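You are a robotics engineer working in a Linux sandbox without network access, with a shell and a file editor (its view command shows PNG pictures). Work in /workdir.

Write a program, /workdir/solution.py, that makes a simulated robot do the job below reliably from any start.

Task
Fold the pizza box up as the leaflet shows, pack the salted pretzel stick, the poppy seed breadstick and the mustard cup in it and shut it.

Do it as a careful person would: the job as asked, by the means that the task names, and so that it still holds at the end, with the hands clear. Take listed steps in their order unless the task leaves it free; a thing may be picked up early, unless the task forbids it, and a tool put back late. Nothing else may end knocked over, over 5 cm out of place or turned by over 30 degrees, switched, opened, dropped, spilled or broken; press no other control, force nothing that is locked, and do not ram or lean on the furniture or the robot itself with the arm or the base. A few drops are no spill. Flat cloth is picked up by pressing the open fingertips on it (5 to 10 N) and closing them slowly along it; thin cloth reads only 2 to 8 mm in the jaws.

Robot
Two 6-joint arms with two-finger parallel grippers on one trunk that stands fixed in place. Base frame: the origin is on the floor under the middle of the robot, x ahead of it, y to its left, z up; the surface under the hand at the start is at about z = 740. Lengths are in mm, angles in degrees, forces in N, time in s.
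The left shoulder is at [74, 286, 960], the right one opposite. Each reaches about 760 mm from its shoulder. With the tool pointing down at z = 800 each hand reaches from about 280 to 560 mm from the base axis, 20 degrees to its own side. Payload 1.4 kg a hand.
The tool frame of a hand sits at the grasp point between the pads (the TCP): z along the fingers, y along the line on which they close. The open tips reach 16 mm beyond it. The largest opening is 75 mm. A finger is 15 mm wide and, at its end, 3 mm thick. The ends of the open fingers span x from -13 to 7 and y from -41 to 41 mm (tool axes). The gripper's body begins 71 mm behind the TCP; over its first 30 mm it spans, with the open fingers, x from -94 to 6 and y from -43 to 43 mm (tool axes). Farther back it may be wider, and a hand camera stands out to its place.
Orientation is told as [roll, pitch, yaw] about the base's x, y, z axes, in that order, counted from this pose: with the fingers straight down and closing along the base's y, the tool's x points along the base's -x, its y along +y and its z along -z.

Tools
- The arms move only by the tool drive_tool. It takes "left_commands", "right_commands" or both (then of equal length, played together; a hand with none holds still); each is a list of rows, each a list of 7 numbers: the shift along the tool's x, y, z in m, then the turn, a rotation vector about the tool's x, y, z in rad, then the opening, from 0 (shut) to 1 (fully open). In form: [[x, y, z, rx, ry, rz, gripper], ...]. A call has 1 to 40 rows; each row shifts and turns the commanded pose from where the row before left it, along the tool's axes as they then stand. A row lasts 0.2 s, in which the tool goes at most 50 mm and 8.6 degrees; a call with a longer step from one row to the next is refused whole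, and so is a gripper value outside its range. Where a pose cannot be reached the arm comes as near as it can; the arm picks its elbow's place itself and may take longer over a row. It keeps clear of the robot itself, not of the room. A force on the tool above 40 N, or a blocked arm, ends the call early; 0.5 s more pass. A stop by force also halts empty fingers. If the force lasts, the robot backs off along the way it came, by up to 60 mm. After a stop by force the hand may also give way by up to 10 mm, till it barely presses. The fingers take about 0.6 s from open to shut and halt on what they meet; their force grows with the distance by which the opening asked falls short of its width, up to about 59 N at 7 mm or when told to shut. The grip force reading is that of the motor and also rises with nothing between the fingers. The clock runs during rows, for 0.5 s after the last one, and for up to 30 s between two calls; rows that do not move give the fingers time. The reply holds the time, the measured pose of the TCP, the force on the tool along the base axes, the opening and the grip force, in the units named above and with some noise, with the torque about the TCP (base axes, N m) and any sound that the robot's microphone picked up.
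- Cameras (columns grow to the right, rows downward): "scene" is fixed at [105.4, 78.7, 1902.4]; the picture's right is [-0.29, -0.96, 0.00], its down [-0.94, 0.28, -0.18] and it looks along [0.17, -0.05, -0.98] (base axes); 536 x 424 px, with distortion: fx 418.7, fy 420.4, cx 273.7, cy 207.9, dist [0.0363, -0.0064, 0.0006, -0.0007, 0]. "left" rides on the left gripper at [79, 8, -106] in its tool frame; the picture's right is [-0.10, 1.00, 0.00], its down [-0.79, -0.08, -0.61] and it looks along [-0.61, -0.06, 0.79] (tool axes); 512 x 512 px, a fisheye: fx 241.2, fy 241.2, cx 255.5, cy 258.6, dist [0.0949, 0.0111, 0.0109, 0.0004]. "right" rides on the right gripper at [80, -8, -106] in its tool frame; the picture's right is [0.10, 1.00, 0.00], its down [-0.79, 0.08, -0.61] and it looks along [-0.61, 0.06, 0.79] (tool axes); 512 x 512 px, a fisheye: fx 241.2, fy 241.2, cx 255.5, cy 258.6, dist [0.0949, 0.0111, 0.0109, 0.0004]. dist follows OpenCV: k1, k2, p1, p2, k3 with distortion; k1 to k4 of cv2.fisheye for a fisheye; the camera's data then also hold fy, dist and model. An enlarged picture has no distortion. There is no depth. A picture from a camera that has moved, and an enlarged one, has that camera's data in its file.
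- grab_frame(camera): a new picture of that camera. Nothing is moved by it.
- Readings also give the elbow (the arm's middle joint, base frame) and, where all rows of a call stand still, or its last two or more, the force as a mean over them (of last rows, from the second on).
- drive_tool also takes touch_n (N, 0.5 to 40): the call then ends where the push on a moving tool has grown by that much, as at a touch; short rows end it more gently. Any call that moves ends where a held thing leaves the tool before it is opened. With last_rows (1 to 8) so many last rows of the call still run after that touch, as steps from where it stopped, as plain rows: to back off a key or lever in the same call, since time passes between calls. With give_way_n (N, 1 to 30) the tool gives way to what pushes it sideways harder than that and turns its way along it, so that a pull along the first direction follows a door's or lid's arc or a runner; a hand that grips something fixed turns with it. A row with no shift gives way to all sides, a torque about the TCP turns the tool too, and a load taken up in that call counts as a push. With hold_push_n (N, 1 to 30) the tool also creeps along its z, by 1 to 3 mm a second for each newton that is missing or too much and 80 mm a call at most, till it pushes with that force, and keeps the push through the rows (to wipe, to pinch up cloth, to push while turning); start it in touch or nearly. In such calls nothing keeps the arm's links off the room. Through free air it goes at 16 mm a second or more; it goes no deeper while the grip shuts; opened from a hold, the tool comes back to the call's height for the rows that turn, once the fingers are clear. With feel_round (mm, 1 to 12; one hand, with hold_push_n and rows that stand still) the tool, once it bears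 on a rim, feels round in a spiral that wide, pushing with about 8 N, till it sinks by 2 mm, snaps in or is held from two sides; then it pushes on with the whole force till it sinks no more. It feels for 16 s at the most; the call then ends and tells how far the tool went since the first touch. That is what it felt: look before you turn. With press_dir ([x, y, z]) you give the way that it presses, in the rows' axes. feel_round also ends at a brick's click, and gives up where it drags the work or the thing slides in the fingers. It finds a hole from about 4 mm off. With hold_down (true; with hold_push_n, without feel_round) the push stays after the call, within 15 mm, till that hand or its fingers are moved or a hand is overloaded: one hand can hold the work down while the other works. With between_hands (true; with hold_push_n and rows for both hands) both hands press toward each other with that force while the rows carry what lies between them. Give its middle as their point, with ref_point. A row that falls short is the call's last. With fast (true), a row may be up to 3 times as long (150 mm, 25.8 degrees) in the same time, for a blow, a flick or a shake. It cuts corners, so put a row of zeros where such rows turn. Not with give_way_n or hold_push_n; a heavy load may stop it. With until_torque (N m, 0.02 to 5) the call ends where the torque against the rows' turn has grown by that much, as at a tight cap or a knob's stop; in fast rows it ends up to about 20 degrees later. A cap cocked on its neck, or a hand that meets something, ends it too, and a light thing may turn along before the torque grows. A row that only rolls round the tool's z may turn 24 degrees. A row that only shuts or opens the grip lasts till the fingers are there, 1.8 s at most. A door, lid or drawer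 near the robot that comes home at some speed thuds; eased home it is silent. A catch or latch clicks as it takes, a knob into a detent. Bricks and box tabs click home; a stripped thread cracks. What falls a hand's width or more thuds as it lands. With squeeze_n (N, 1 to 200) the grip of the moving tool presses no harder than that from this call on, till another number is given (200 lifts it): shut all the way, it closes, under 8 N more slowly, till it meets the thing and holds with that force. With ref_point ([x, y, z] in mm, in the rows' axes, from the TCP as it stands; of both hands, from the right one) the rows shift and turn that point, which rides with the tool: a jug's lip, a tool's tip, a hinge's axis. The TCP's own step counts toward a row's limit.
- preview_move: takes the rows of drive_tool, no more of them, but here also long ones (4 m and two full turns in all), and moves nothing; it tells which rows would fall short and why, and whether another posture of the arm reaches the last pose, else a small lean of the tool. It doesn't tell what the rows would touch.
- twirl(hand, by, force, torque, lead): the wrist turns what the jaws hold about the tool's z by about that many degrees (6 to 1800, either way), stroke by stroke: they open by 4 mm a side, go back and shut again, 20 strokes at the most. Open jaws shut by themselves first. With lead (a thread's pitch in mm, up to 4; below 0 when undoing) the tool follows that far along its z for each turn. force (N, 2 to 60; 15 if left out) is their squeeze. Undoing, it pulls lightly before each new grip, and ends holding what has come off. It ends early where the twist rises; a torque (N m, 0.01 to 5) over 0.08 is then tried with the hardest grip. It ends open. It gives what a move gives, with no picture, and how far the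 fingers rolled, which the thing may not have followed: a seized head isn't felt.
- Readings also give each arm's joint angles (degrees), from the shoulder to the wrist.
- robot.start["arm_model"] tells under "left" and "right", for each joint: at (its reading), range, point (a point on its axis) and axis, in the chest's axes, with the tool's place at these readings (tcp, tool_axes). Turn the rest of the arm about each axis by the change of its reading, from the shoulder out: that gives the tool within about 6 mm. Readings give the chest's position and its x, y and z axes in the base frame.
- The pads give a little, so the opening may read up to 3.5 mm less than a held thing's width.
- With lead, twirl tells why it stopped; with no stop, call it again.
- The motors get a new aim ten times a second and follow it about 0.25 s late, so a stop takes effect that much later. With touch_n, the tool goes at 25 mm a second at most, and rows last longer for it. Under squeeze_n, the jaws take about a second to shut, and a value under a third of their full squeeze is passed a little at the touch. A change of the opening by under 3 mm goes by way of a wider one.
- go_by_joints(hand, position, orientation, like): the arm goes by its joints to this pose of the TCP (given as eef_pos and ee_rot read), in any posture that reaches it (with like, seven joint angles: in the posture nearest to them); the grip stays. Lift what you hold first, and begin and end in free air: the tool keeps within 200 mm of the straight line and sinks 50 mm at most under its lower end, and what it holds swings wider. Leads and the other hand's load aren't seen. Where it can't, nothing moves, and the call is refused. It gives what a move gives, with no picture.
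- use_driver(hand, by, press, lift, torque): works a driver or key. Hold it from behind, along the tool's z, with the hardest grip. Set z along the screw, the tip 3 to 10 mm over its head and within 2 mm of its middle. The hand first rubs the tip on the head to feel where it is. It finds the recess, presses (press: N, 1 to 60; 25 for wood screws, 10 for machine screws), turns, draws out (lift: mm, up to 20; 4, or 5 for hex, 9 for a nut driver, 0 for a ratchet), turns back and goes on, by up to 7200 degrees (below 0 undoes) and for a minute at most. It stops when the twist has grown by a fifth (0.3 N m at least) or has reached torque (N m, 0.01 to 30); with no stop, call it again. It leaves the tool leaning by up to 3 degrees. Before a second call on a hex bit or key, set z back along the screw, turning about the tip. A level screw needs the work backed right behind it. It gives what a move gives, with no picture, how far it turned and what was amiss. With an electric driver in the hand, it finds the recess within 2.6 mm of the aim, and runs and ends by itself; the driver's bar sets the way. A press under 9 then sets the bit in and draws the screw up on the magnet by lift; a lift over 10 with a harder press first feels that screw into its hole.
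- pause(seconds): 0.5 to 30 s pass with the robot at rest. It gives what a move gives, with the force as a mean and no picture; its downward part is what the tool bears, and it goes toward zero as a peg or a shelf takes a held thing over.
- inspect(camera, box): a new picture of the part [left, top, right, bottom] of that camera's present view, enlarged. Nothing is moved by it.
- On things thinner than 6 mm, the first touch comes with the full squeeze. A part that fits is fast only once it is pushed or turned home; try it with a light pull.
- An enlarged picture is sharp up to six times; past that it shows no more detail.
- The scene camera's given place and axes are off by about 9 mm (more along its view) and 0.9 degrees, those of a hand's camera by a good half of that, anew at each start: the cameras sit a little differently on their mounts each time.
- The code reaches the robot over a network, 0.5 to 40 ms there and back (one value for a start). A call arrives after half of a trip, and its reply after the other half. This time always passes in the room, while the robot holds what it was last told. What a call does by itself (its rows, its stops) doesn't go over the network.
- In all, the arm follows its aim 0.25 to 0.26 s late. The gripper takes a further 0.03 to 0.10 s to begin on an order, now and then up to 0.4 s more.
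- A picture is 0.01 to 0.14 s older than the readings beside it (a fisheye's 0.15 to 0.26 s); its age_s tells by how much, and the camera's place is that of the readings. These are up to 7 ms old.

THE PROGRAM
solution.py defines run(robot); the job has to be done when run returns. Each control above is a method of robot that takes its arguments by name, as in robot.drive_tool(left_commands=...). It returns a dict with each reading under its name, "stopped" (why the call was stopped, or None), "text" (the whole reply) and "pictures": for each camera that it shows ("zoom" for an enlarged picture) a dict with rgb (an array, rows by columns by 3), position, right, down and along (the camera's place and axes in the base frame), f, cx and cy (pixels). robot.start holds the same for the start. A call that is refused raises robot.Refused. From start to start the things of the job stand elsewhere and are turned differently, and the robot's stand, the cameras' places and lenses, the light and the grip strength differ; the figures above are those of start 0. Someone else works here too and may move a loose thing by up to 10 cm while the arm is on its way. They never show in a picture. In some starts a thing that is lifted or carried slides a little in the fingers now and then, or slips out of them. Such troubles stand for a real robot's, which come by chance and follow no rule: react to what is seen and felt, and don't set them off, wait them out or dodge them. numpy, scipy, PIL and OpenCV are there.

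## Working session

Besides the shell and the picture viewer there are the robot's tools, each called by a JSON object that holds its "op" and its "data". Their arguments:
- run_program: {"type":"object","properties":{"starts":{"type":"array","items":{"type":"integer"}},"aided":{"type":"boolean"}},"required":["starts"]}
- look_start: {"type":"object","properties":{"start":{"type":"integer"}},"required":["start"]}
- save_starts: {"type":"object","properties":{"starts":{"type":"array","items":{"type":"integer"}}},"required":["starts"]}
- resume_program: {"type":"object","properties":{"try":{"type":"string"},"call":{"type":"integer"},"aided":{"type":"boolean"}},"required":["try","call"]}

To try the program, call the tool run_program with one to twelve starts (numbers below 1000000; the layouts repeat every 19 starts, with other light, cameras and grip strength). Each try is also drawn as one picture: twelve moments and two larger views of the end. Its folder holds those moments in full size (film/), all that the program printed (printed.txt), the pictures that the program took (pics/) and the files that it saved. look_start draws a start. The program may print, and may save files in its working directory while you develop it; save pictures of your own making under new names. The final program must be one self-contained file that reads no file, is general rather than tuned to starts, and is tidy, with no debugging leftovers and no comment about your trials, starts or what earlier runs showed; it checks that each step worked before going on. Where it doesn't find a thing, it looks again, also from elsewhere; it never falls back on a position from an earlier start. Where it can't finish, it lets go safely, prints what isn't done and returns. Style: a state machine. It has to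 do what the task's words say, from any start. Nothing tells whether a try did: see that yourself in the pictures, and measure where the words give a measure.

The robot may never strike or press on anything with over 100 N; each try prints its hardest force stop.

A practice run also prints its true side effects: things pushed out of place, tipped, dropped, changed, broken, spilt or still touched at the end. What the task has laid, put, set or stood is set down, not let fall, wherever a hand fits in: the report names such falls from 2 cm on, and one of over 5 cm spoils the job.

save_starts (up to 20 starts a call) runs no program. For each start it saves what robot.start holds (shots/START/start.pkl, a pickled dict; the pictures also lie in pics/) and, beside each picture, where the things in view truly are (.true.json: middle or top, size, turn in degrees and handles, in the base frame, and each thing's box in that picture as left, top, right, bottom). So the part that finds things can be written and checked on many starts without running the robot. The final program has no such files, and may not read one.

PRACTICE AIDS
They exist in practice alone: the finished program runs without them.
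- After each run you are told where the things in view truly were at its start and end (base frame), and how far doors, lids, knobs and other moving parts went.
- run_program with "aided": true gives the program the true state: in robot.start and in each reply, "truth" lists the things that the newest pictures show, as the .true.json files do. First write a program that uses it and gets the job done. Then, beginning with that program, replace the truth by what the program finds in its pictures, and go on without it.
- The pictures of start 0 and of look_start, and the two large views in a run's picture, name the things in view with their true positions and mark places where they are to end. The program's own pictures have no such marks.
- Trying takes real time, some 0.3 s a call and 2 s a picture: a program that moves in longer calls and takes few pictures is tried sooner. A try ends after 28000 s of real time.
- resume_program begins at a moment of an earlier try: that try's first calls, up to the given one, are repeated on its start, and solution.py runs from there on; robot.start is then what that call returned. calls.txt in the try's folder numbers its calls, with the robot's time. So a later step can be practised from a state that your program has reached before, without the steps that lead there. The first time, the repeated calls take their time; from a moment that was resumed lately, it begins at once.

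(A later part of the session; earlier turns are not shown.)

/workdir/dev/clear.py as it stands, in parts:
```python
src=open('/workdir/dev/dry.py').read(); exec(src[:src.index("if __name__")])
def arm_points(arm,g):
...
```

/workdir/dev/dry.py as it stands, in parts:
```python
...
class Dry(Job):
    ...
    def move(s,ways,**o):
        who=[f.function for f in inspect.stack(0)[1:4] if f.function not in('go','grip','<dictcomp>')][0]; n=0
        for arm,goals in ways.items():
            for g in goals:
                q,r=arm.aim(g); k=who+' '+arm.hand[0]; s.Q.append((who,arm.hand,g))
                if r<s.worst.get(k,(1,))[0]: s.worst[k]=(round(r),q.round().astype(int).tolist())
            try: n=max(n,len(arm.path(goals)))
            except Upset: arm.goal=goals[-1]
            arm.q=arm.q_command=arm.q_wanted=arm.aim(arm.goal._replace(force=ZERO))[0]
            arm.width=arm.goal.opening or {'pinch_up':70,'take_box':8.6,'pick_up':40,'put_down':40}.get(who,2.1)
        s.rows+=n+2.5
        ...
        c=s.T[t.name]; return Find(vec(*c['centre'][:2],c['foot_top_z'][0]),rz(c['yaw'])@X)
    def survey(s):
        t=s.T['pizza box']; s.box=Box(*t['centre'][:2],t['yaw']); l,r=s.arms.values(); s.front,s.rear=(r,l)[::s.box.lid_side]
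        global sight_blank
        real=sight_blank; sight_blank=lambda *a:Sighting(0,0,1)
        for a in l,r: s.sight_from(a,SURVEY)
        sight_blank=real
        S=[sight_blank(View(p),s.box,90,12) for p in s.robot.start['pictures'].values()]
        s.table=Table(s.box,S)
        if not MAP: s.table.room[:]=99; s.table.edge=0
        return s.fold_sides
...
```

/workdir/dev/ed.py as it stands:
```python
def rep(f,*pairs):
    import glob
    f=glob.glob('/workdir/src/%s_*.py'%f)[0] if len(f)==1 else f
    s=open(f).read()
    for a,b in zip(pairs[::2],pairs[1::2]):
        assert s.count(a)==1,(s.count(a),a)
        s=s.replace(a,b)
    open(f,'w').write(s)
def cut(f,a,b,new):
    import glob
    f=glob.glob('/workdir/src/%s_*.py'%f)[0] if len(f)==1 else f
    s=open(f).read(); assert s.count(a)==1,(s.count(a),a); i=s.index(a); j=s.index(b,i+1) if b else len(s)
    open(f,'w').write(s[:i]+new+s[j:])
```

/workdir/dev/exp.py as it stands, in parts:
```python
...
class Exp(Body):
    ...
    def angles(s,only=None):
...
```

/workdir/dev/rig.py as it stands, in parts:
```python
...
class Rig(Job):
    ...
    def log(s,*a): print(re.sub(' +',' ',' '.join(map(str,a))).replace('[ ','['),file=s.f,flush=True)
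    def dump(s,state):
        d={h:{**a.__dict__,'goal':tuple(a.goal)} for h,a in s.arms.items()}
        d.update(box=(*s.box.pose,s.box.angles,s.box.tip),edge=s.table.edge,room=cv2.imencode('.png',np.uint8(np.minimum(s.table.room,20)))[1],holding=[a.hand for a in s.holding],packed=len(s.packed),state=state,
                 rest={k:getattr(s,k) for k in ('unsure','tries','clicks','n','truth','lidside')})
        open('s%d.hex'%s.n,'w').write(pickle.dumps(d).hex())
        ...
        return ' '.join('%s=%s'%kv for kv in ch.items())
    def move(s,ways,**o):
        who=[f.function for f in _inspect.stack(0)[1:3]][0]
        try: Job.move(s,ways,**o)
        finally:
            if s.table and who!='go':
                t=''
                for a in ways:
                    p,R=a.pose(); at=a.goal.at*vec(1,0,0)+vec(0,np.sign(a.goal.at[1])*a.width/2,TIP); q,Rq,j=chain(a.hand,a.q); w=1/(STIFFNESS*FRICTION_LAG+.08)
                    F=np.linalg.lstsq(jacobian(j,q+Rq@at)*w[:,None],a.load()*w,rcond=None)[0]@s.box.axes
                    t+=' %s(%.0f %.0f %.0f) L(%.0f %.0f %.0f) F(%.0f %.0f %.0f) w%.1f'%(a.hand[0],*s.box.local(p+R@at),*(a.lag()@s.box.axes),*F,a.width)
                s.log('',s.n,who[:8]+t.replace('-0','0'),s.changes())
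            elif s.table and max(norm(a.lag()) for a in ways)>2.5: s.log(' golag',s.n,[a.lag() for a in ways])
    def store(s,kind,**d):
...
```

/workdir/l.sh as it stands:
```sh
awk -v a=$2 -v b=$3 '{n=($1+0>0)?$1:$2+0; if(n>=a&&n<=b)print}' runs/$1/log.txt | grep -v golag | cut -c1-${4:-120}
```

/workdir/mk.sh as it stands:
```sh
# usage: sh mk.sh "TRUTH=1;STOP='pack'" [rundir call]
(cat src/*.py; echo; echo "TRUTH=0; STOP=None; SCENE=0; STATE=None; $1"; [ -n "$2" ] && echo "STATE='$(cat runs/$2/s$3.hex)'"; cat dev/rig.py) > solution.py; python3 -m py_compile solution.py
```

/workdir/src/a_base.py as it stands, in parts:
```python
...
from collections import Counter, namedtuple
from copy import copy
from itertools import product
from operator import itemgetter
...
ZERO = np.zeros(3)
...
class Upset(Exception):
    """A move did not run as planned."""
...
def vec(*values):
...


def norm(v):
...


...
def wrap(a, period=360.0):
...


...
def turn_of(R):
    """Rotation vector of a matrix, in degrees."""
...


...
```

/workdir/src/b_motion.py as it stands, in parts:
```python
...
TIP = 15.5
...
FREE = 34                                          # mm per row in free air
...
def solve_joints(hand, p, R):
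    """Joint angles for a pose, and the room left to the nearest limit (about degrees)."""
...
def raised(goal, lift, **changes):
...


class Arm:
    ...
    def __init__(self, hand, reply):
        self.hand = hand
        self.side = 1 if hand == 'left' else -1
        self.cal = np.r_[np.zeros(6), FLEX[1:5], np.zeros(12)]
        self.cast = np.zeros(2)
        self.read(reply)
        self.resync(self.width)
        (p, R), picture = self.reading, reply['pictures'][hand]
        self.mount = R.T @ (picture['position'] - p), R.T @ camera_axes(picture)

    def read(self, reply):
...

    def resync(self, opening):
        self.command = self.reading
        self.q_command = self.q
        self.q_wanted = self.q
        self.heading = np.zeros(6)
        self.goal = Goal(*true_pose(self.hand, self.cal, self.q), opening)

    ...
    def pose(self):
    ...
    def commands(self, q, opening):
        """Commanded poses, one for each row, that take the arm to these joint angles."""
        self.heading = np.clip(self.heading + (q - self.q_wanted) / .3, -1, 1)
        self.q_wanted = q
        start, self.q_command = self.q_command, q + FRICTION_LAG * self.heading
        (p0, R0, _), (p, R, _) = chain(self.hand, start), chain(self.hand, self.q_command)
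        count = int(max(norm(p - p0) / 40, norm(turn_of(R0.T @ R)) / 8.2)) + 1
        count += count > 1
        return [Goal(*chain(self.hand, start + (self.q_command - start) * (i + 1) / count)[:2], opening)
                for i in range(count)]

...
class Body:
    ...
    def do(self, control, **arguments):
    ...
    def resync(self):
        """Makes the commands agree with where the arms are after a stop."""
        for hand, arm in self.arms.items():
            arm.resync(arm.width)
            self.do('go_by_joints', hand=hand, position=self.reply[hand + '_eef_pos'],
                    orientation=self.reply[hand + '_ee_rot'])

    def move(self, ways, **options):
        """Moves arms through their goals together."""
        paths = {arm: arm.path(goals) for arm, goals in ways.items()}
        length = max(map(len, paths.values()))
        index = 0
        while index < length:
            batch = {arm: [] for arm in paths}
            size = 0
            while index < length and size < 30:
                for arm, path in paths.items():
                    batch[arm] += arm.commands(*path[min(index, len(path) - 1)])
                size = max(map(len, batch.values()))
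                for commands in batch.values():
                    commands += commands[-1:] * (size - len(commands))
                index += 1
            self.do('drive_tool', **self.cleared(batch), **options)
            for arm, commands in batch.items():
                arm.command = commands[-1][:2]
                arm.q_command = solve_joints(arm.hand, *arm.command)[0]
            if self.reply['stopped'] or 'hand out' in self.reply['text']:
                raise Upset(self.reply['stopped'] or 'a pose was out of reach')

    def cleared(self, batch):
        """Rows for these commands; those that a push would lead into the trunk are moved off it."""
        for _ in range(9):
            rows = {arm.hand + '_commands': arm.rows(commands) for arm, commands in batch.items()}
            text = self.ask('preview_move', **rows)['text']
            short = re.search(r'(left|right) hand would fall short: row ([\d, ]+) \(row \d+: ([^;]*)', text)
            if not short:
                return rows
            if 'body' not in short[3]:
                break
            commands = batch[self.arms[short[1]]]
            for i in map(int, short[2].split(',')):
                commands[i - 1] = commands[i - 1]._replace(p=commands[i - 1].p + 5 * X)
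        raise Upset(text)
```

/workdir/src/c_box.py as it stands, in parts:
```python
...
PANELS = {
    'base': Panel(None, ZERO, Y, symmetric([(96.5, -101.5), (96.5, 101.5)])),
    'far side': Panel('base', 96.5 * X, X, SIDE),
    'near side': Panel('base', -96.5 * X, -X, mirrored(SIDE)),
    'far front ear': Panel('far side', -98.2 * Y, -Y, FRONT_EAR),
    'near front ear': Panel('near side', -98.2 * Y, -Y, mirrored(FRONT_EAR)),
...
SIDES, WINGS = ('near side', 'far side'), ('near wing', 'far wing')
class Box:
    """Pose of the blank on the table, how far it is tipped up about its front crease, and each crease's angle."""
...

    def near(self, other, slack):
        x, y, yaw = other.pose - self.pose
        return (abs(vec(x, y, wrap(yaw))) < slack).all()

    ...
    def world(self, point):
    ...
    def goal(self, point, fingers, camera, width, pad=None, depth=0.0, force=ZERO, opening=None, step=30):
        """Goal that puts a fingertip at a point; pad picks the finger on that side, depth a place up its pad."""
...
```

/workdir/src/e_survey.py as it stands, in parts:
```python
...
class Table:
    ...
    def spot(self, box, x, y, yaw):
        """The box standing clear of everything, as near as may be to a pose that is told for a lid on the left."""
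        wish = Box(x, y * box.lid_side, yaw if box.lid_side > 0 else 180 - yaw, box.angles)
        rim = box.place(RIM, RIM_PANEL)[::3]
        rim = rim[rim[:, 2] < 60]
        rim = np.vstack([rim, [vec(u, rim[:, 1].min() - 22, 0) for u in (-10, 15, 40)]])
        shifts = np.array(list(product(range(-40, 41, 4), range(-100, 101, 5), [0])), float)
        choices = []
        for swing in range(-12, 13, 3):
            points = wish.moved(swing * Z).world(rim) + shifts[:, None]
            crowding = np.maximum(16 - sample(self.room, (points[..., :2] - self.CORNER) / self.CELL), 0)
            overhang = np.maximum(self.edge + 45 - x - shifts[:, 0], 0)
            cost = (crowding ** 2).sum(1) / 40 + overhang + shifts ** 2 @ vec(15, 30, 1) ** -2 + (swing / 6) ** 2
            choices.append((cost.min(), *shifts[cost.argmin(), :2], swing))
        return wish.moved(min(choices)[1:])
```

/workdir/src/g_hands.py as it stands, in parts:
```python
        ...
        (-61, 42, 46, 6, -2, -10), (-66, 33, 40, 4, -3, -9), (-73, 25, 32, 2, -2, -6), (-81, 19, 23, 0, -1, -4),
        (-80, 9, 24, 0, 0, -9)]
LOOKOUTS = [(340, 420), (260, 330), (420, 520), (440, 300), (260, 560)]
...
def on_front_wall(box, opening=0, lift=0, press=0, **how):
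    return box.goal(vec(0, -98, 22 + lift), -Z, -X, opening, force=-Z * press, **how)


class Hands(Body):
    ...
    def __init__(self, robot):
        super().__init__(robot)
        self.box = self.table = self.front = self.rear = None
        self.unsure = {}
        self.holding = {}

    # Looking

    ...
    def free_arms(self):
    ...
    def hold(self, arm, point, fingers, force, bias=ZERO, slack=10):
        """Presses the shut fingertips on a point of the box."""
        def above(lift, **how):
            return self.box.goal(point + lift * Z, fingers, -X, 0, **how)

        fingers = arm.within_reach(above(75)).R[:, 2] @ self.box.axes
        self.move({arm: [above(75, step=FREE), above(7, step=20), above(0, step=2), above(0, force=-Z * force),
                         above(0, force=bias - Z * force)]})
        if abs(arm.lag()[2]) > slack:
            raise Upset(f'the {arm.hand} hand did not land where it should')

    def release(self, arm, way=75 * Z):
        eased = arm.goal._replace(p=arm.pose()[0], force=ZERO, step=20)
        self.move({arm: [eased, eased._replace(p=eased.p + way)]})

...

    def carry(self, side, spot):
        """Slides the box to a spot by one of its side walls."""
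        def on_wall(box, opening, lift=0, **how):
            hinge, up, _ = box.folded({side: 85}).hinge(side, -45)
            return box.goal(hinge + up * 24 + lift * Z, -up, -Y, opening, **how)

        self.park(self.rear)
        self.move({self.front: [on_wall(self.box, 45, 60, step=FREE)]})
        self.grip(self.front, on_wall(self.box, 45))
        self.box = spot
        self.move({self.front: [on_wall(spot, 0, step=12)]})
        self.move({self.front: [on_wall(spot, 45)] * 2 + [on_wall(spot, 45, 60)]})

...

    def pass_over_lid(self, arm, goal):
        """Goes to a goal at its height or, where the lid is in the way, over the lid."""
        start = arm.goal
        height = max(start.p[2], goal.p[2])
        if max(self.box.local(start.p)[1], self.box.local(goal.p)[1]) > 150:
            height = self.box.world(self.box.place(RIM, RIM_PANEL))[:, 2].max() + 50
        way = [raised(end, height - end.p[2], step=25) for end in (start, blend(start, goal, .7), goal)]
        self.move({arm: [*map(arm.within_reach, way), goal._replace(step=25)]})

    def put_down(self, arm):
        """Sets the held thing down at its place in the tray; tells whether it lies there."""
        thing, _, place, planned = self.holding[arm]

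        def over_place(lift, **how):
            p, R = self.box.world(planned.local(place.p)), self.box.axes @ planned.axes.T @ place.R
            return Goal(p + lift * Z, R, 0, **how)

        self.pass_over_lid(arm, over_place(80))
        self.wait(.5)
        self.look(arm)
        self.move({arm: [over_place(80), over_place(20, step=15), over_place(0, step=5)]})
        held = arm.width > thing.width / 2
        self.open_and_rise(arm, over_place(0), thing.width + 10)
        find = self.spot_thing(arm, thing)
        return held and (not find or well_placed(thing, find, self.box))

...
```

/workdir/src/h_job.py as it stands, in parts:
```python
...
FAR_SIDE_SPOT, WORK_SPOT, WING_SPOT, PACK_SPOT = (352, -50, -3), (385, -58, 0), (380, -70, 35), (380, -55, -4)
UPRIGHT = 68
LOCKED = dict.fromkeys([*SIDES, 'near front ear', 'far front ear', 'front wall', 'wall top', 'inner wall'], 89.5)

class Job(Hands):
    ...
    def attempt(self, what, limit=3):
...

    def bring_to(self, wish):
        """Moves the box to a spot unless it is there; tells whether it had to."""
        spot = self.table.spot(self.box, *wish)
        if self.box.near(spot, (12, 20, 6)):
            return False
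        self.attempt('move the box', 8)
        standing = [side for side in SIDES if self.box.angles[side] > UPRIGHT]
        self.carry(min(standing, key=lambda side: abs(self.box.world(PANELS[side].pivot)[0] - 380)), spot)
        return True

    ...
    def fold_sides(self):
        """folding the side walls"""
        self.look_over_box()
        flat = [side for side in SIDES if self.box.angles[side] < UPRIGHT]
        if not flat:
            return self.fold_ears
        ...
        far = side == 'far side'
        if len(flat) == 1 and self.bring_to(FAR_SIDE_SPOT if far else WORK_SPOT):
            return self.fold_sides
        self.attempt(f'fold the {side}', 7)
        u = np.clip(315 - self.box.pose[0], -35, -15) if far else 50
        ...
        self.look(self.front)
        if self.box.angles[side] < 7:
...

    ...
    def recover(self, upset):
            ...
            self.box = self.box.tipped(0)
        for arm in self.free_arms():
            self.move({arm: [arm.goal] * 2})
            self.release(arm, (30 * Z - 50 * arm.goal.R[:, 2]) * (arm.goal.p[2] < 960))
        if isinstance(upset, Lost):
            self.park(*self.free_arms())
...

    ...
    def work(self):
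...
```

```bash
cd /workdir && python3 - <<'E'
exec(open('/workdir/dev/ed.py').read())
rep('a',"from copy import copy\n","from contextlib import suppress\nfrom copy import copy\n")
rep('b',"""        self.resync(self.width)
        (p, R)""","""        self.command, self.adrift = self.reading, False
        self.restart(self.width)
        (p, R)""",
"""    def resync(self, opening):
        self.command = self.reading
        self.q_command = self.q
""","""    def restart(self, opening):
        \"\"\"Drops the planned way and takes the present pose as the goal.\"\"\"
        self.q_command = solve_joints(self.hand, *self.command)[0]
""",
"norm(turn_of(R0.T @ R)) / 8.2)) + 1","norm(turn_of(R0.T @ R)) / 8.2, norm(self.q_command - start) / 20)) + 1",
"""            if self.reply['stopped'] or 'hand out' in self.reply['text']:
""","""            if self.reply['stopped'] or 'hand out' in self.reply['text']:
                for arm in self.arms.values():
                    arm.adrift = True
""","commands[i - 1].p + 5 * X","commands[i - 1].p + 8 * X")
cut('b',"        for hand, arm in self.arms.items():\n            arm.resync","    def move",'''        for hand, arm in self.arms.items():
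            if arm.adrift:
                arm.command = arm.reading
                with suppress(self.robot.Refused):
                    self.do('go_by_joints', hand=hand, position=self.reply[hand + '_eef_pos'],
                            orientation=self.reply[hand + '_ee_rot'])
                    arm.adrift = False
            arm.restart(arm.goal.opening)

''')
rep('g',"(-80, 9, 24, 0, 0, -9)]","(-80, 12, 24, 0, 0, -4), (-80, 7, 24, 0, 0, -4)]",
"return box.goal(vec(0, -98, 22 + lift), -Z, -X,","return box.goal(vec(5, -98, 22 + lift), .4 * X - Z, -X,",
"        self.holding = {}\n","        self.holding = {}\n        self.pressing = []\n",
"""            raise Upset(f'the {arm.hand} hand did not land where it should')
""","""            raise Upset(f'the {arm.hand} hand did not land where it should')
        self.pressing.append(arm)
""",
"""        eased = arm.goal._replace(p=arm.pose()[0], force=ZERO, step=20)
""","""        self.pressing = [other for other in self.pressing if other is not arm]
        eased = arm.goal._replace(p=arm.pose()[0], force=ZERO, step=20)
""",
'''    def carry(self, side, spot):''','''    def drag(self, spot):
        """Slides the flat blank toward a spot under a fingertip of each hand; they go further since they slip."""
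        ways = {}
        for arm, v in (self.front, -60), (self.rear, 240):
            point = vec(np.clip(380 - self.box.world(v * Y)[0], -60, 60), v, 3)
            self.hold(arm, point, .1 * X - Z, 7)
            way = spot.world(point) - self.box.world(point)
            pulling = arm.goal._replace(force=way / (norm(way) + 10) * 3.5 - 7 * Z)
            ways[arm] = [pulling, pulling._replace(p=pulling.p + 1.15 * way, step=norm(way) / 12 + .1)]
        self.move(ways)
        self.box = spot
        for arm in ways:
            self.release(arm)

    def carry(self, side, spot):''')
cut('g',"        way = [raised(end, height","    def put_down",'''        way = [raised(start, height - start.p[2], step=25), raised(goal, height - goal.p[2], step=FREE)]
        self.move({arm: [*map(arm.within_reach, way), goal._replace(step=25)]})

''')
cut('h',"    def bring_to","    def survey",'''    def bring_to(self, wish, slack=(12, 20, 6)):
        """Moves the box to a spot unless it is there; tells whether it had to."""
        spot = self.table.spot(self.box, *wish)
        if self.box.near(spot, slack):
            return False
        self.attempt('move the box', 10)
        standing = [side for side in SIDES if self.box.angles[side] > UPRIGHT]
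        if standing:
            self.carry(min(standing, key=lambda side: abs(self.box.world(PANELS[side].pivot)[0] - 380)), spot)
        else:
            self.drag(spot)
        return True

''')
rep('h',"""        if len(flat) == 1 and self.bring_to(FAR_SIDE_SPOT if far else WORK_SPOT):
            return self.fold_sides
""","""        wish, slack = FAR_SIDE_SPOT if far else WORK_SPOT, (12, 20, 6)
        if len(flat) == 2:
            wish, slack = np.clip(self.box.unmirrored(*self.box.pose), *FIRST_SPOTS), (35, 75, 9)
        if self.bring_to(wish, slack):
            return self.fold_sides
""","UPRIGHT = 68\n","FIRST_SPOTS = (330, -110, -5), (425, -20, 8)\nUPRIGHT = 68\n")
rep('c',"    def near(self","""    def unmirrored(self, x, y, yaw):
        \"\"\"A pose of this box as it would be with the lid on the left, or the other way round.\"\"\"
        return x, y * self.lid_side, wrap(yaw if self.lid_side > 0 else 180 - yaw)

    def near(self""")
rep('e',"Box(x, y * box.lid_side, yaw if box.lid_side > 0 else 180 - yaw, box.angles)","Box(*box.unmirrored(x, y, yaw), box.angles)")
cut('h',"        for arm in self.free_arms():\n            self.move","        if isinstance(upset, Lost)",'''        holder = self.pressing[:1]
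        for arm in holder:
            self.move({arm: [arm.goal._replace(opening=0, force=-10 * Z, at=TIP * Z)]})
        for arm in [arm for arm in self.free_arms() if arm not in holder] + holder:
            self.move({arm: [arm.goal] * 2})
            self.release(arm, (30 * Z - 50 * arm.goal.R[:, 2]) * (arm.goal.p[2] < 960))
        self.resync()
''')
rep('dev/rig.py',"F(%.0f %.0f %.0f) w%.1f'","F(%.0f %.0f %.0f)%.0f w%.1f'","*F,a.width)","*F,norm(s.reply[a.hand+'_ft_force']),a.width)","for a in ways)>2.5","for a in ways)>6",
"                s.log('',s.n,who","                t+=''.join(' H%.0f'%norm(s.reply[a.hand+'_ft_force']) for a in s.pressing if a not in ways)\n                s.log('',s.n,who")
rep('dev/dry.py',"            except Upset: arm.goal","            except Upset: s.worst['path '+who]=1; arm.goal")
E
python3 dev/clear.py 0; python3 dev/dry.py 2 5 7 15 16 9 | cut -c1-300; python3 - <<'E'
src=open('/workdir/dev/dry.py').read(); exec(src[:src.index("if __name")])
for n in 0,7:
    d=Dry(n); d.work(); print([(round(g.p[2]),round(np.degrees(np.arccos(-g.R[2,2])))) for w,h,g in d.Q if w=='pass_over_lid'])
E
```

```text
0 {pinch_up r: (505,509,-106,745),sweep_over r: (503,507,-103,745),carry r: (486,512,-106,769),crease_ear l: (489,520,82,774),crease_ear r: (490,520,-199,773),swing_box r: (481,558,-214,826)}
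2 618 {}
5 622 {}
7 598 {}
15 621 {'sight_from l': (-2, [-9, -14, 115, 63, -20, -118])}
16 623 {}
9 625 {}
[(843, 0), (843, 0), (843, 0), (843, 0), (843, 0), (843, 0), (990, 0), (990, 8), (843, 0)]
[(990, 15), (990, 24), (844, 15), (990, 0), (990, 16), (843, 0), (843, 0), (843, 0), (843, 0)]
```

```bash
cd /workdir; sh mk.sh "SCENE=1"
```

```text
(no output)
```

{"op": "run_program", "data": {"starts": [21,24,26,28,29,34], "aided": true}}

```text
start 21: the program ran to its end; ended at 334 s after 308 calls; force stops 0; side effects: none; picture: runs/084_start21/film.png
truly, at the start (base frame, mm): pizza box middle [516.0, -2.0, 741.0], turned 11.0 degrees; salted pretzel stick middle [402.0, -337.0, 766.0], turned 35.0 degrees; pizza box inside top [515.0, -1.0, 743.0], turned 11.0 degrees; poppy seed breadstick middle [440.0, -396.0, 766.0], turned 30.0 degrees; mustard cup middle [508.0, 462.0, 755.0], turned -117.0 degrees; pizza box left front ear middle [419.0, -150.0, 741.0], turned to -0.0 degrees (shut 90.0, open 0.0); pizza box left back ear middle [372.0, 100.0, 741.0], turned to 0.0 degrees (shut 90.0, open 0.0); pizza box left side middle [395.0, -25.0, 741.0], turned to 0.0 degrees (shut 90.0, open 0.0); pizza box left lid wing middle [359.0, 225.0, 741.0], turned to 0.0 degrees (shut 90.0, open 0.0); pizza box front wall middle [539.0, -128.0, 741.0], turned to -0.0 degrees (shut 90.0, open 0.0); pizza box wall top middle [544.0, -156.0, 741.0], turned to -0.0 degrees (shut 90.0, open 0.0); pizza box inner wall middle [550.0, -184.0, 741.0], turned to 0.0 degrees (shut 90.0, open 0.0); white serving board middle [421.0, -367.0, 746.0], turned -57.0 degrees; pizza box back wall middle [492.0, 123.0, 741.0], turned to -0.0 degrees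 (shut 90.0, open 0.0); pizza box lid middle [470.0, 243.0, 741.0], turned to 0.0 degrees (shut 90.0, open 0.0); pizza box lid flap middle [448.0, 358.0, 741.0], turned to 0.0 degrees (shut 90.0, open 0.0)
truly, at the end (base frame, mm): pizza box middle [377.0, -38.0, 742.0], turned 0.0 degrees; salted pretzel stick middle [402.0, -337.0, 766.0], turned 35.0 degrees; pizza box inside top [377.0, -36.0, 743.0], turned 0.0 degrees; poppy seed breadstick middle [440.0, -396.0, 766.0], turned 30.0 degrees; mustard cup middle [508.0, 462.0, 755.0], turned -117.0 degrees; pizza box right side middle [478.0, -39.0, 767.0], turned to 81.1 degrees (shut 90.0, open 0.0); pizza box right front ear middle [477.0, -166.0, 767.0], turned to -1.0 degrees (shut 90.0, open 0.0); pizza box front wall middle [376.0, -165.0, 742.0], turned to 0.1 degrees (shut 90.0, open 0.0); pizza box wall top middle [376.0, -194.0, 742.0], turned to 0.0 degrees (shut 90.0, open 0.0); pizza box right back ear middle [479.0, 88.0, 767.0], turned to -1.0 degrees (shut 90.0, open 0.0); pizza box inner wall middle [376.0, -223.0, 742.0], turned to -0.0 degrees (shut 90.0, open 0.0); pizza box back wall middle [378.0, 89.0, 742.0], turned to -0.2 degrees (shut 90.0, open 0.0); pizza box left side middle [276.0, -38.0, 767.0], turned to 79.7 degrees (shut 90.0, open 0.0); pizza box left front ear middle [275.0, -165.0, 766.0], turned to -1.0 degrees (shut 90.0, open 0.0); pizza box left back ear middle [276.0, 89.0, 767.0], turned to -1.0 degrees (shut 90.0, open 0.0); white serving board middle [421.0, -367.0, 746.0], turned -57.0 degrees
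truly, parts that move: pizza box left front ear turns from 90 (shut) to 0 (open) degrees: -0 at the start, -3.2 to -0 on the way, -1 at the end; pizza box left back ear turns from 90 (shut) to 0 (open) degrees: 0 at the start, -3.1 to 0.1 on the way, -1 at the end; pizza box left side turns from 90 (shut) to 0 (open) degrees: 0 at the start, 0 to 136.1 on the way, 79.7 at the end; pizza box left lid wing turns from 90 (shut) to 0 (open) degrees: 0 at the start, 0 to 0.2 on the way, 0.1 at the end; pizza box front wall turns from 90 (shut) to 0 (open) degrees: -0 at the start, -0 to 0.3 on the way, 0.1 at the end; pizza box wall top turns from 90 (shut) to 0 (open) degrees: -0 at the start, -0 to -0 on the way, 0 at the end; pizza box inner wall turns from 90 (shut) to 0 (open) degrees: 0 at the start, 0 to 0 on the way, -0 at the end; pizza box back wall turns from 90 (shut) to 0 (open) degrees: -0 at the start, -0.6 to 0.1 on the way, -0.2 at the end
UPSET 248 the right hand cannot reach [485. -77. 841.]
UPSET 254 the right hand cannot reach [489. -78. 861.]
UPSET 260 the right hand cannot reach [489. -78. 861.]
UPSET 266 the right hand cannot reach [489. -78. 861.]
UPSET 272 the right hand cannot reach [489. -78. 861.]
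Not done from folding the four ears in on: could not finish folding the four ears in.
UPSET 278 the right hand cannot reach [489. -78. 861.]
UPSET 284 the right hand cannot reach [489. -78. 861.]
UPSET 290 the right hand cannot reach [489. -78. 861.]
UPSET 296 the right hand cannot reach [489. -78. 861.]
UPSET 302 the right hand cannot reach [489. -78. 861.]
Not done from setting down what is held and taking the hands clear on: could not finish setting down what is held and taking the hands clear.
dict_values([1, 9, 1]) t 334 cpu 15 clicks 0

start 24: the program ran to its end; ended at 318 s after 302 calls; force stops 0; side effects: none; picture: runs/084_start24/film.png
truly, at the start (base frame, mm): pizza box middle [478.0, -25.0, 741.0], turned -26.0 degrees; salted pretzel stick middle [498.0, -445.0, 766.0], turned -164.0 degrees; pizza box inside top [479.0, -23.0, 743.0], turned -26.0 degrees; poppy seed breadstick middle [481.0, -377.0, 766.0], turned -169.0 degrees; mustard cup middle [523.0, 475.0, 755.0], turned 107.0 degrees; pizza box inner wall middle [397.0, -191.0, 741.0], turned to 0.0 degrees (shut 90.0, open 0.0); pizza box wall top middle [410.0, -165.0, 741.0], turned to -0.0 degrees (shut 90.0, open 0.0); pizza box front wall middle [423.0, -139.0, 741.0], turned to -0.0 degrees (shut 90.0, open 0.0); pizza box left side middle [369.0, 29.0, 741.0], turned to 0.0 degrees (shut 90.0, open 0.0); pizza box left front ear middle [313.0, -86.0, 741.0], turned to -0.0 degrees (shut 90.0, open 0.0); pizza box left back ear middle [425.0, 143.0, 741.0], turned to 0.0 degrees (shut 90.0, open 0.0); pizza box right front ear middle [532.0, -193.0, 741.0], turned to -0.0 degrees (shut 90.0, open 0.0); pizza box back wall middle [534.0, 89.0, 741.0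], turned to -0.0 degrees (shut 90.0, open 0.0); pizza box left lid wing middle [489.0, 251.0, 741.0], turned to 0.0 degrees (shut 90.0, open 0.0); white serving board middle [489.0, -411.0, 746.0], turned 104.0 degrees; pizza box right side middle [588.0, -79.0, 741.0], turned to 0.0 degrees (shut 90.0, open 0.0)
truly, at the end (base frame, mm): pizza box middle [366.0, -57.0, 741.0], turned 0.0 degrees; salted pretzel stick middle [498.0, -445.0, 766.0], turned -164.0 degrees; pizza box inside top [366.0, -56.0, 743.0], turned 0.0 degrees; poppy seed breadstick middle [481.0, -377.0, 766.0], turned -169.0 degrees; mustard cup middle [523.0, 475.0, 755.0], turned 107.0 degrees; pizza box right side middle [467.0, -58.0, 767.0], turned to 80.3 degrees (shut 90.0, open 0.0); pizza box right front ear middle [467.0, -186.0, 767.0], turned to -1.0 degrees (shut 90.0, open 0.0); pizza box front wall middle [366.0, -185.0, 742.0], turned to 0.8 degrees (shut 90.0, open 0.0); pizza box wall top middle [366.0, -214.0, 742.0], turned to 0.0 degrees (shut 90.0, open 0.0); pizza box inner wall middle [366.0, -242.0, 743.0], turned to 0.0 degrees (shut 90.0, open 0.0); pizza box right back ear middle [468.0, 69.0, 767.0], turned to -1.0 degrees (shut 90.0, open 0.0); pizza box left side middle [265.0, -57.0, 767.0], turned to 79.4 degrees (shut 90.0, open 0.0); pizza box back wall middle [367.0, 70.0, 741.0], turned to -0.0 degrees (shut 90.0, open 0.0); pizza box left front ear middle [264.0, -184.0, 766.0], turned to -1.1 degrees (shut 90.0, open 0.0); pizza box left back ear middle [265.0, 70.0, 766.0], turned to -1.1 degrees (shut 90.0, open 0.0); pizza box right lid wing middle [480.0, 195.0, 742.0], turned to 0.1 degrees (shut 90.0, open 0.0)
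truly, parts that move: pizza box inner wall turns from 90 (shut) to 0 (open) degrees: 0 at the start, 0 to 0 on the way, 0 at the end; pizza box wall top turns from 90 (shut) to 0 (open) degrees: -0 at the start, -0 to -0 on the way, 0 at the end; pizza box front wall turns from 90 (shut) to 0 (open) degrees: -0 at the start, -0 to 1 on the way, 0.8 at the end; pizza box left side turns from 90 (shut) to 0 (open) degrees: 0 at the start, 0 to 135.9 on the way, 79.4 at the end; pizza box left front ear turns from 90 (shut) to 0 (open) degrees: -0 at the start, -2.9 to -0 on the way, -1.1 at the end; pizza box left back ear turns from 90 (shut) to 0 (open) degrees: 0 at the start, -2.8 to 0 on the way, -1.1 at the end; pizza box right front ear turns from 90 (shut) to 0 (open) degrees: -0 at the start, -4.2 to 0.2 on the way, -1 at the end; pizza box back wall turns from 90 (shut) to 0 (open) degrees: -0 at the start, -1.4 to 0.2 on the way, -0 at the end
UPSET 113 a pose was out of reach
UPSET 117 stopped in row 2 (left hand): the arm was blocked (hand on something outside); the command
UPSET 242 the right hand cannot reach [ 485. -102.  841.]
UPSET 248 the right hand cannot reach [ 486. -106.  859.]
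UPSET 254 the right hand cannot reach [ 485. -107.  858.]
UPSET 260 the right hand cannot reach [ 485. -107.  859.]
UPSET 266 the right hand cannot reach [ 485. -107.  858.]
Not done from folding the four ears in on: could not finish folding the four ears in.
UPSET 272 the right hand cannot reach [ 485. -107.  858.]
UPSET 278 the right hand cannot reach [ 485. -107.  859.]
UPSET 284 the right hand cannot reach [ 485. -107.  859.]
UPSET 290 the right hand cannot reach [ 485. -107.  859.]
UPSET 296 the right hand cannot reach [ 485. -107.  859.]
Not done from setting down what is held and taking the hands clear on: could not finish setting down what is held and taking the hands clear.
dict_values([1, 8, 1]) t 318 cpu 15 clicks 0

start 26: the program ran to its end; ended at 806 s after 683 calls; force stops 0; side effects: none; picture: runs/084_start26/film.png
truly, at the start (base frame, mm): pizza box middle [317.0, -1.0, 741.0], turned -177.0 degrees; salted pretzel stick middle [325.0, -538.0, 766.0], turned -107.0 degrees; pizza box inside top [317.0, -3.0, 743.0], turned -177.0 degrees; poppy seed breadstick middle [259.0, -516.0, 766.0], turned -112.0 degrees; mustard cup middle [292.0, 266.0, 755.0], turned 135.0 degrees; pizza box lid middle [329.0, -250.0, 741.0], turned to 0.0 degrees (shut 90.0, open 0.0); pizza box right lid wing middle [217.0, -259.0, 741.0], turned to 0.0 degrees (shut 90.0, open 0.0); pizza box lid flap middle [334.0, -367.0, 741.0], turned to 0.0 degrees (shut 90.0, open 0.0); pizza box back wall middle [323.0, -128.0, 741.0], turned to -0.0 degrees (shut 90.0, open 0.0); pizza box right back ear middle [201.0, -133.0, 741.0], turned to 0.0 degrees (shut 90.0, open 0.0); pizza box left lid wing middle [441.0, -248.0, 741.0], turned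 to 0.0 degrees (shut 90.0, open 0.0); pizza box inner wall middle [308.0, 183.0, 741.0], turned to 0.0 degrees (shut 90.0, open 0.0); pizza box wall top middle [309.0, 155.0, 741.0], turned to -0.0 degrees (shut 90.0, open 0.0); pizza box left back ear middle [445.0, -122.0, 741.0], turned to 0.0 degrees (shut 90.0, open 0.0); pizza box front wall middle [310.0, 126.0, 741.0], turned to -0.0 degrees (shut 90.0, open 0.0); white serving board middle [292.0, -527.0, 746.0], turned 161.0 degrees
truly, at the end (base frame, mm): pizza box middle [386.0, 54.0, 741.0], turned -176.0 degrees; pizza box inside top [387.0, 52.0, 743.0], turned -176.0 degrees; white serving board middle [292.0, -527.0, 746.0], turned 161.0 degrees; pizza box wall top middle [379.0, 152.0, 793.0], turned to 87.0 degrees (shut 90.0, open 0.0); pizza box front wall middle [379.0, 156.0, 767.0], turned to 89.4 degrees (shut 90.0, open 0.0); pizza box inner wall middle [380.0, 149.0, 768.0], turned to 92.1 degrees (shut 90.0, open 0.0); pizza box lid flap middle [380.0, 144.0, 772.0], turned to 87.4 degrees (shut 90.0, open 0.0)
truly, parts that move: pizza box lid turns from 90 (shut) to 0 (open) degrees: 0 at the start, -2 to 92.2 on the way, 92.2 at the end; pizza box right lid wing turns from 90 (shut) to 0 (open) degrees: 0 at the start, -0.6 to 147.9 on the way, 87.8 at the end; pizza box lid flap turns from 90 (shut) to 0 (open) degrees: 0 at the start, -21.8 to 119.2 on the way, 87.4 at the end; pizza box back wall turns from 90 (shut) to 0 (open) degrees: -0 at the start, -3.5 to 90.5 on the way, 87.5 at the end; pizza box right back ear turns from 90 (shut) to 0 (open) degrees: 0 at the start, -3.9 to 152.4 on the way, 89.4 at the end; pizza box left lid wing turns from 90 (shut) to 0 (open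) degrees: 0 at the start, -0.2 to 150.9 on the way, 88.3 at the end; pizza box inner wall turns from 90 (shut) to 0 (open) degrees: 0 at the start, 0 to 109.2 on the way, 92.1 at the end; pizza box wall top turns from 90 (shut) to 0 (open) degrees: -0 at the start, -0 to 97.2 on the way, 87 at the end
UPSET 331 stopped in row 1 (left hand): the held thing left the tool; the commanded pose is now the 
dict_values([1, 6, 3, 6, 2, 3, 2, 4, 2]) t 806 cpu 36 clicks 2

start 28: the program ran to its end; ended at 258 s after 253 calls; force stops 0; side effects: none; picture: runs/084_start28/film.png
truly, at the start (base frame, mm): pizza box middle [359.0, -74.0, 741.0], turned 17.0 degrees; salted pretzel stick middle [396.0, -432.0, 766.0], turned 116.0 degrees; pizza box inside top [358.0, -73.0, 743.0], turned 17.0 degrees; poppy seed breadstick middle [460.0, -403.0, 766.0], turned 111.0 degrees; mustard cup middle [321.0, 397.0, 755.0], turned 51.0 degrees; pizza box back wall middle [321.0, 47.0, 741.0], turned to -0.0 degrees (shut 90.0, open 0.0); pizza box left back ear middle [205.0, 11.0, 741.0], turned to 0.0 degrees (shut 90.0, open 0.0); pizza box left side middle [242.0, -110.0, 741.0], turned to 0.0 degrees (shut 90.0, open 0.0); pizza box lid middle [285.0, 164.0, 741.0], turned to 0.0 degrees (shut 90.0, open 0.0); pizza box left lid wing middle [177.0, 134.0, 741.0], turned to 0.0 degrees (shut 90.0, open 0.0); pizza box right back ear middle [438.0, 83.0, 741.0], turned to 0.0 degrees (shut 90.0, open 0.0); pizza box right side middle [476.0, -38.0, 741.0], turned to 0.0 degrees (shut 90.0, open 0.0); pizza box right lid wing middle [391.0, 200.0, 741.0], turned to 0.0 degrees (shut 90.0, open 0.0); pizza box front wall middle [397.0, -196.0,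 741.0], turned to -0.0 degrees (shut 90.0, open 0.0); pizza box lid flap middle [250.0, 276.0, 741.0], turned to 0.0 degrees (shut 90.0, open 0.0); pizza box left front ear middle [280.0, -232.0, 741.0], turned to -0.0 degrees (shut 90.0, open 0.0)
truly, at the end (base frame, mm): pizza box middle [361.0, -65.0, 741.0], turned 13.0 degrees; salted pretzel stick middle [396.0, -432.0, 766.0], turned 116.0 degrees; pizza box inside top [361.0, -63.0, 743.0], turned 13.0 degrees; poppy seed breadstick middle [460.0, -403.0, 766.0], turned 111.0 degrees; mustard cup middle [321.0, 397.0, 755.0], turned 51.0 degrees; pizza box lid flap middle [277.0, 292.0, 742.0], turned to 0.2 degrees (shut 90.0, open 0.0); white serving board middle [428.0, -417.0, 746.0], turned 24.0 degrees; pizza box left front ear middle [272.0, -217.0, 745.0], turned to -0.0 degrees (shut 90.0, open 0.0); pizza box inner wall middle [404.0, -244.0, 742.0], turned to -0.0 degrees (shut 90.0, open 0.0); pizza box lid middle [304.0, 178.0, 742.0], turned to -0.0 degrees (shut 90.0, open 0.0); pizza box wall top middle [397.0, -216.0, 742.0], turned to -0.0 degrees (shut 90.0, open 0.0); pizza box right lid wing middle [412.0, 207.0, 742.0], turned to 0.1 degrees (shut 90.0, open 0.0); pizza box left lid wing middle [194.0, 156.0, 742.0], turned to 0.1 degrees (shut 90.0, open 0.0); pizza box front wall middle [391.0, -188.0, 742.0], turned to 0.2 degrees (shut 90.0, open 0.0)
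truly, parts that move: pizza box back wall turns from 90 (shut) to 0 (open) degrees: -0 at the start, -0 to 0.3 on the way, 0 at the end; pizza box left back ear turns from 90 (shut) to 0 (open) degrees: 0 at the start, 0 to 0.1 on the way, 0.1 at the end; pizza box left side turns from 90 (shut) to 0 (open) degrees: 0 at the start, 0 to 8.9 on the way, 8.9 at the end; pizza box lid turns from 90 (shut) to 0 (open) degrees: 0 at the start, -0.3 to 0 on the way, -0 at the end; pizza box left lid wing turns from 90 (shut) to 0 (open) degrees: 0 at the start, 0 to 0.1 on the way, 0.1 at the end; pizza box right back ear turns from 90 (shut) to 0 (open) degrees: 0 at the start, 0 to 0.3 on the way, 0.3 at the end; pizza box right side turns from 90 (shut) to 0 (open) degrees: 0 at the start, 0 to 0.2 on the way, 0.2 at the end; pizza box right lid wing turns from 90 (shut) to 0 (open) degrees: 0 at the start, 0 to 0.1 on the way, 0.1 at the end
UPSET 124 a pose was out of reach
UPSET 147 a pose was out of reach
UPSET 170 a pose was out of reach
UPSET 193 a pose was out of reach
UPSET 216 a pose was out of reach
Not done from folding the side walls on: could not finish folding the side walls.
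UPSET 239 a pose was out of reach
dict_values([1, 8]) t 258 cpu 14 clicks 0

start 29: the program ran to its end; ended at 721 s after 598 calls; force stops 0; side effects: none; picture: runs/084_start29/film.png
truly, at the start (base frame, mm): pizza box middle [449.0, -63.0, 741.0], turned -14.0 degrees; salted pretzel stick middle [525.0, -443.0, 766.0], turned 113.0 degrees; pizza box inside top [449.0, -61.0, 743.0], turned -14.0 degrees; poppy seed breadstick middle [590.0, -417.0, 766.0], turned 108.0 degrees; mustard cup middle [461.0, 394.0, 755.0], turned -53.0 degrees; pizza box left back ear middle [361.0, 90.0, 741.0], turned to 0.0 degrees (shut 90.0, open 0.0); pizza box left side middle [330.0, -33.0, 741.0], turned to 0.0 degrees (shut 90.0, open 0.0); pizza box left lid wing middle [402.0, 209.0, 741.0], turned to 0.0 degrees (shut 90.0, open 0.0); pizza box back wall middle [480.0, 60.0, 741.0], turned to -0.0 degrees (shut 90.0, open 0.0); pizza box left front ear middle [300.0, -157.0, 741.0], turned to -0.0 degrees (shut 90.0, open 0.0); pizza box lid middle [510.0, 179.0, 741.0], turned to 0.0 degrees (shut 90.0, open 0.0); pizza box front wall middle [418.0, -186.0, 741.0], turned to -0.0 degrees (shut 90.0, open 0.0); pizza box wall top middle [411.0, -214.0, 741.0], turned to -0.0 degrees (shut 90.0, open 0.0); pizza box inner wall middle [404.0, -242.0, 741.0], turned to 0.0 degrees (shut 90.0, open 0.0); pizza box right back ear middle [598.0, 30.0, 741.0], turned to 0.0 degrees (shut 90.0, open 0.0); pizza box right side middle [567.0, -93.0, 741.0], turned to 0.0 degrees (shut 90.0, open 0.0)
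truly, at the end (base frame, mm): pizza box middle [379.0, 67.0, 741.0], turned -6.0 degrees; salted pretzel stick middle [428.0, 58.0, 757.0], turned -96.0 degrees; pizza box inside top [379.0, 69.0, 743.0], turned -6.0 degrees; poppy seed breadstick middle [592.0, -416.0, 766.0], turned 108.0 degrees; mustard cup middle [461.0, 394.0, 755.0], turned -53.0 degrees; pizza box lid flap middle [414.0, 379.0, 878.0], turned to 69.6 degrees (shut 90.0, open 0.0); pizza box left lid wing middle [312.0, 301.0, 831.0], turned to 88.2 degrees (shut 90.0, open 0.0); pizza box lid middle [405.0, 297.0, 812.0], turned to -1.5 degrees (shut 90.0, open 0.0); pizza box right lid wing middle [496.0, 281.0, 831.0], turned to 88.7 degrees (shut 90.0, open 0.0); pizza box left back ear middle [322.0, 173.0, 767.0], turned to 89.8 degrees (shut 90.0, open 0.0); pizza box back wall middle [393.0, 190.0, 754.0], turned to 29.3 degrees (shut 90.0, open 0.0); white serving board middle [560.0, -429.0, 746.0], turned 21.0 degrees
truly, parts that move: pizza box left back ear turns from 90 (shut) to 0 (open) degrees: 0 at the start, -2.6 to 153.5 on the way, 89.8 at the end; pizza box left side turns from 90 (shut) to 0 (open) degrees: 0 at the start, 0 to 135.7 on the way, 89.1 at the end; pizza box left lid wing turns from 90 (shut) to 0 (open) degrees: 0 at the start, -0.1 to 149.4 on the way, 88.2 at the end; pizza box back wall turns from 90 (shut) to 0 (open) degrees: -0 at the start, -3.3 to 82.7 on the way, 29.3 at the end; pizza box left front ear turns from 90 (shut) to 0 (open) degrees: -0 at the start, -2.6 to 137.8 on the way, 89.6 at the end; pizza box lid turns from 90 (shut) to 0 (open) degrees: 0 at the start, -1.9 to 12.3 on the way, -1.5 at the end; pizza box front wall turns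 from 90 (shut) to 0 (open) degrees: -0 at the start, -0 to 93.1 on the way, 89.4 at the end; pizza box wall top turns from 90 (shut) to 0 (open) degrees: -0 at the start, -0 to 93 on the way, 87 at the end
UPSET 532 the right hand cannot reach [377.  72. 844.]
UPSET 542 the right hand cannot reach [377.  74. 844.]
UPSET 552 the right hand cannot reach [379.  74. 844.]
UPSET 562 the right hand cannot reach [377.  74. 844.]
UPSET 572 the right hand cannot reach [377.  74. 844.]
Not done from packing the box on: could not finish packing the box.
UPSET 582 the right hand cannot reach [377.  74. 844.]
dict_values([1, 6, 4, 4, 2, 3, 2, 7]) t 721 cpu 33 clicks 2

start 34: the program ran to its end; ended at 761 s after 637 calls; force stops 0; side effects: none; picture: runs/084_start34/film.png
truly, at the start (base frame, mm): pizza box middle [506.0, 108.0, 741.0], turned 180.0 degrees; salted pretzel stick middle [477.0, -492.0, 766.0], turned 171.0 degrees; pizza box inside top [506.0, 106.0, 743.0], turned 180.0 degrees; poppy seed breadstick middle [491.0, -424.0, 766.0], turned 166.0 degrees; mustard cup middle [382.0, 333.0, 755.0], turned -12.0 degrees; pizza box right side middle [384.0, 108.0, 741.0], turned to 0.0 degrees (shut 90.0, open 0.0); pizza box right lid wing middle [393.0, -144.0, 741.0], turned to 0.0 degrees (shut 90.0, open 0.0); pizza box right back ear middle [384.0, -18.0, 741.0], turned to 0.0 degrees (shut 90.0, open 0.0); pizza box right front ear middle [384.0, 236.0, 741.0], turned to -0.0 degrees (shut 90.0, open 0.0); pizza box lid flap middle [505.0, -259.0, 741.0], turned to 0.0 degrees (shut 90.0, open 0.0); pizza box lid middle [505.0, -141.0, 741.0], turned to 0.0 degrees (shut 90.0, open 0.0); pizza box back wall middle [506.0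, -19.0, 741.0], turned to -0.0 degrees (shut 90.0, open 0.0); pizza box front wall middle [506.0, 235.0, 741.0], turned to -0.0 degrees (shut 90.0, open 0.0); pizza box wall top middle [506.0, 264.0, 741.0], turned to -0.0 degrees (shut 90.0, open 0.0); pizza box inner wall middle [506.0, 293.0, 741.0], turned to 0.0 degrees (shut 90.0, open 0.0); white serving board middle [484.0, -458.0, 746.0], turned 79.0 degrees
truly, at the end (base frame, mm): pizza box inside top [381.0, 60.0, 743.0], turned -175.0 degrees; white serving board middle [484.0, -458.0, 746.0], turned 79.0 degrees; pizza box wall top middle [372.0, 159.0, 793.0], turned to 90.0 degrees (shut 90.0, open 0.0); pizza box front wall middle [372.0, 163.0, 767.0], turned to 89.4 degrees (shut 90.0, open 0.0); pizza box inner wall middle [372.0, 156.0, 767.0], turned to 89.2 degrees (shut 90.0, open 0.0); pizza box lid flap middle [373.0, 151.0, 769.0], turned to 86.5 degrees (shut 90.0, open 0.0)
truly, parts that move: pizza box right side turns from 90 (shut) to 0 (open) degrees: 0 at the start, 0 to 135.8 on the way, 89.4 at the end; pizza box right lid wing turns from 90 (shut) to 0 (open) degrees: 0 at the start, -0.2 to 149.2 on the way, 88 at the end; pizza box right back ear turns from 90 (shut) to 0 (open) degrees: 0 at the start, -2.7 to 153.9 on the way, 89.4 at the end; pizza box right front ear turns from 90 (shut) to 0 (open) degrees: -0 at the start, -2.7 to 137.1 on the way, 89.6 at the end; pizza box lid flap turns from 90 (shut) to 0 (open) degrees: 0 at the start, -19.6 to 119 on the way, 86.5 at the end; pizza box lid turns from 90 (shut) to 0 (open) degrees: 0 at the start, -1.9 to 93.2 on the way, 93.2 at the end; pizza box back wall turns from 90 (shut) to 0 (open) degrees: -0 at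 the start, -3.4 to 90.5 on the way, 87.6 at the end; pizza box front wall turns from 90 (shut) to 0 (open) degrees: -0 at the start, -0 to 92.5 on the way, 89.4 at the end
dict_values([1, 7, 4, 4, 2, 3, 2, 4, 2]) t 761 cpu 34 clicks 2
```

```bash
cd /workdir; python3 dev/sum.py 084
```

```text
084_start21 surve sides++++++++ ears <248 Upset('the right hand cannot reach [485. -77. 841.]') bring_> <254 Upset('the right hand cannot reach [489. -78. 861.]') releas> <260 Upset('the right hand cannot reach [489. -78. 861.]') releas> <266 Upset('the right hand cannot reach [489. -78. 861.]') releas> <272 Upset('the right hand cannot reach [489. -78. 861.]') releas> <278 Upset('the right hand cannot reach [489. -78. 861.]') releas> <284 Upset('the right hand cannot reach [489. -78. 861.]') releas> <290 Upset('the right hand cannot reach [489. -78. 861.]') releas> <296 Upset('the right hand cannot reach [489. -78. 861.]') releas> <302 Upset('the right hand cannot reach [489. -78. 861.]') releas> END top=None in=None bw=None lid=None flap=None nW=None fW=None
084_start24 surve sides+ <113 ['right hand out of reach, approached as far as the arm can: row 1 (row 1: the arm> <113 Upset('a pose was out of reach') pinch_up> <117 ['stopped in row 2 (left hand): the arm was blocked (hand on something outside); t> <117 Upset('stopped in row 2 (left hand): the arm was blocked (ha>++++++ ears <242 Upset('the right hand cannot reach [485. -102. 841.]') bring> <248 Upset('the right hand cannot reach [486. -106. 859.]') relea> <254 Upset('the right hand cannot reach [485. -107. 858.]') relea> <260 Upset('the right hand cannot reach [485. -107. 859.]') relea> <266 Upset('the right hand cannot reach [485. -107. 858.]') relea> <272 Upset('the right hand cannot reach [485. -107. 858.]') relea> <278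 Upset('the right hand cannot reach [485. -107. 859.]') relea> <284 Upset('the right hand cannot reach [485. -107. 859.]') relea> <290 Upset('the right hand cannot reach [485. -107. 859.]') relea> <296 Upset('the right hand cannot reach [485. -107. 859.]') relea> END top=None in=None bw=None lid=None flap=None nW=None fW=None
084_start26 surve sides+++++ ears++ front++ <331 ['stopped in row 1 (left hand): the held thing left the tool; the commanded pose i> <331 Upset('stopped in row 1 (left hand): the held thing left the>+ (348 [0 0 0] in+43 top-28)+ cc+ back_+ wings++ flap+ pack+++ shut+ END top=88 in=93 bw=88 lid=92 flap=87 nW=87 fW=89
084_start28 surve sides++ <124 ["right hand out of reach, approached as far as the arm can: row 15 (row 15: the a> <124 Upset('a pose was out of reach') sweep_over>+ <147 ["right hand out of reach, approached as far as the arm can: row 15 (row 15: the a> <147 Upset('a pose was out of reach') sweep_over>+ <170 ["right hand out of reach, approached as far as the arm can: row 15 (row 15: the a> <170 Upset('a pose was out of reach') sweep_over>+ <193 ["right hand out of reach, approached as far as the arm can: row 16 (row 16: the a> <193 Upset('a pose was out of reach') sweep_over>+ <216 ["right hand out of reach, approached as far as the arm can: row 15 (row 15: the a> <216 Upset('a pose was out of reach') sweep_over>+ <239 ["right hand out of reach, approached as far as the arm can: row 16 (row 16: the a> <239 Upset('a pose was out of reach') sweep_over> END top=None in=None bw=None lid=None flap=None nW=None fW=None
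084_start29 surve sides+++++ ears+++ front++ cc+ back_+ wings++ flap (446 [-1 -4 0] )+ pack+ (thing 511 poppy s 0.64 (array([) (532 [-4 -1 0] ) <532 Upset('the right hand cannot reach [377. 72. 844.]') put_dow>+ (540 [-4 1 0] ) <542 Upset('the right hand cannot reach [377. 74. 844.]') put_dow>+ <552 Upset('the right hand cannot reach [379. 74. 844.]') put_dow>+ (560 [-4 1 0] ) <562 Upset('the right hand cannot reach [377. 74. 844.]') put_dow>+ (570 [-4 1 0] ) <572 Upset('the right hand cannot reach [377. 74. 844.]') put_dow>+ (580 [-4 1 0] ) <582 Upset('the right hand cannot reach [377. 74. 844.]') put_dow> END top=88 in=91 bw=30 lid=-1 flap=70 nW=88 fW=89
084_start34 surve sides++++++ ears+++ front++ cc+ back_+ wings++ flap+ pack (thing 488 salted 0.67 (array([4)+++ shut+ (635 [0 0 0] flap+7) END top=90 in=89 bw=88 lid=93 flap=86 nW=88 fW=89
```

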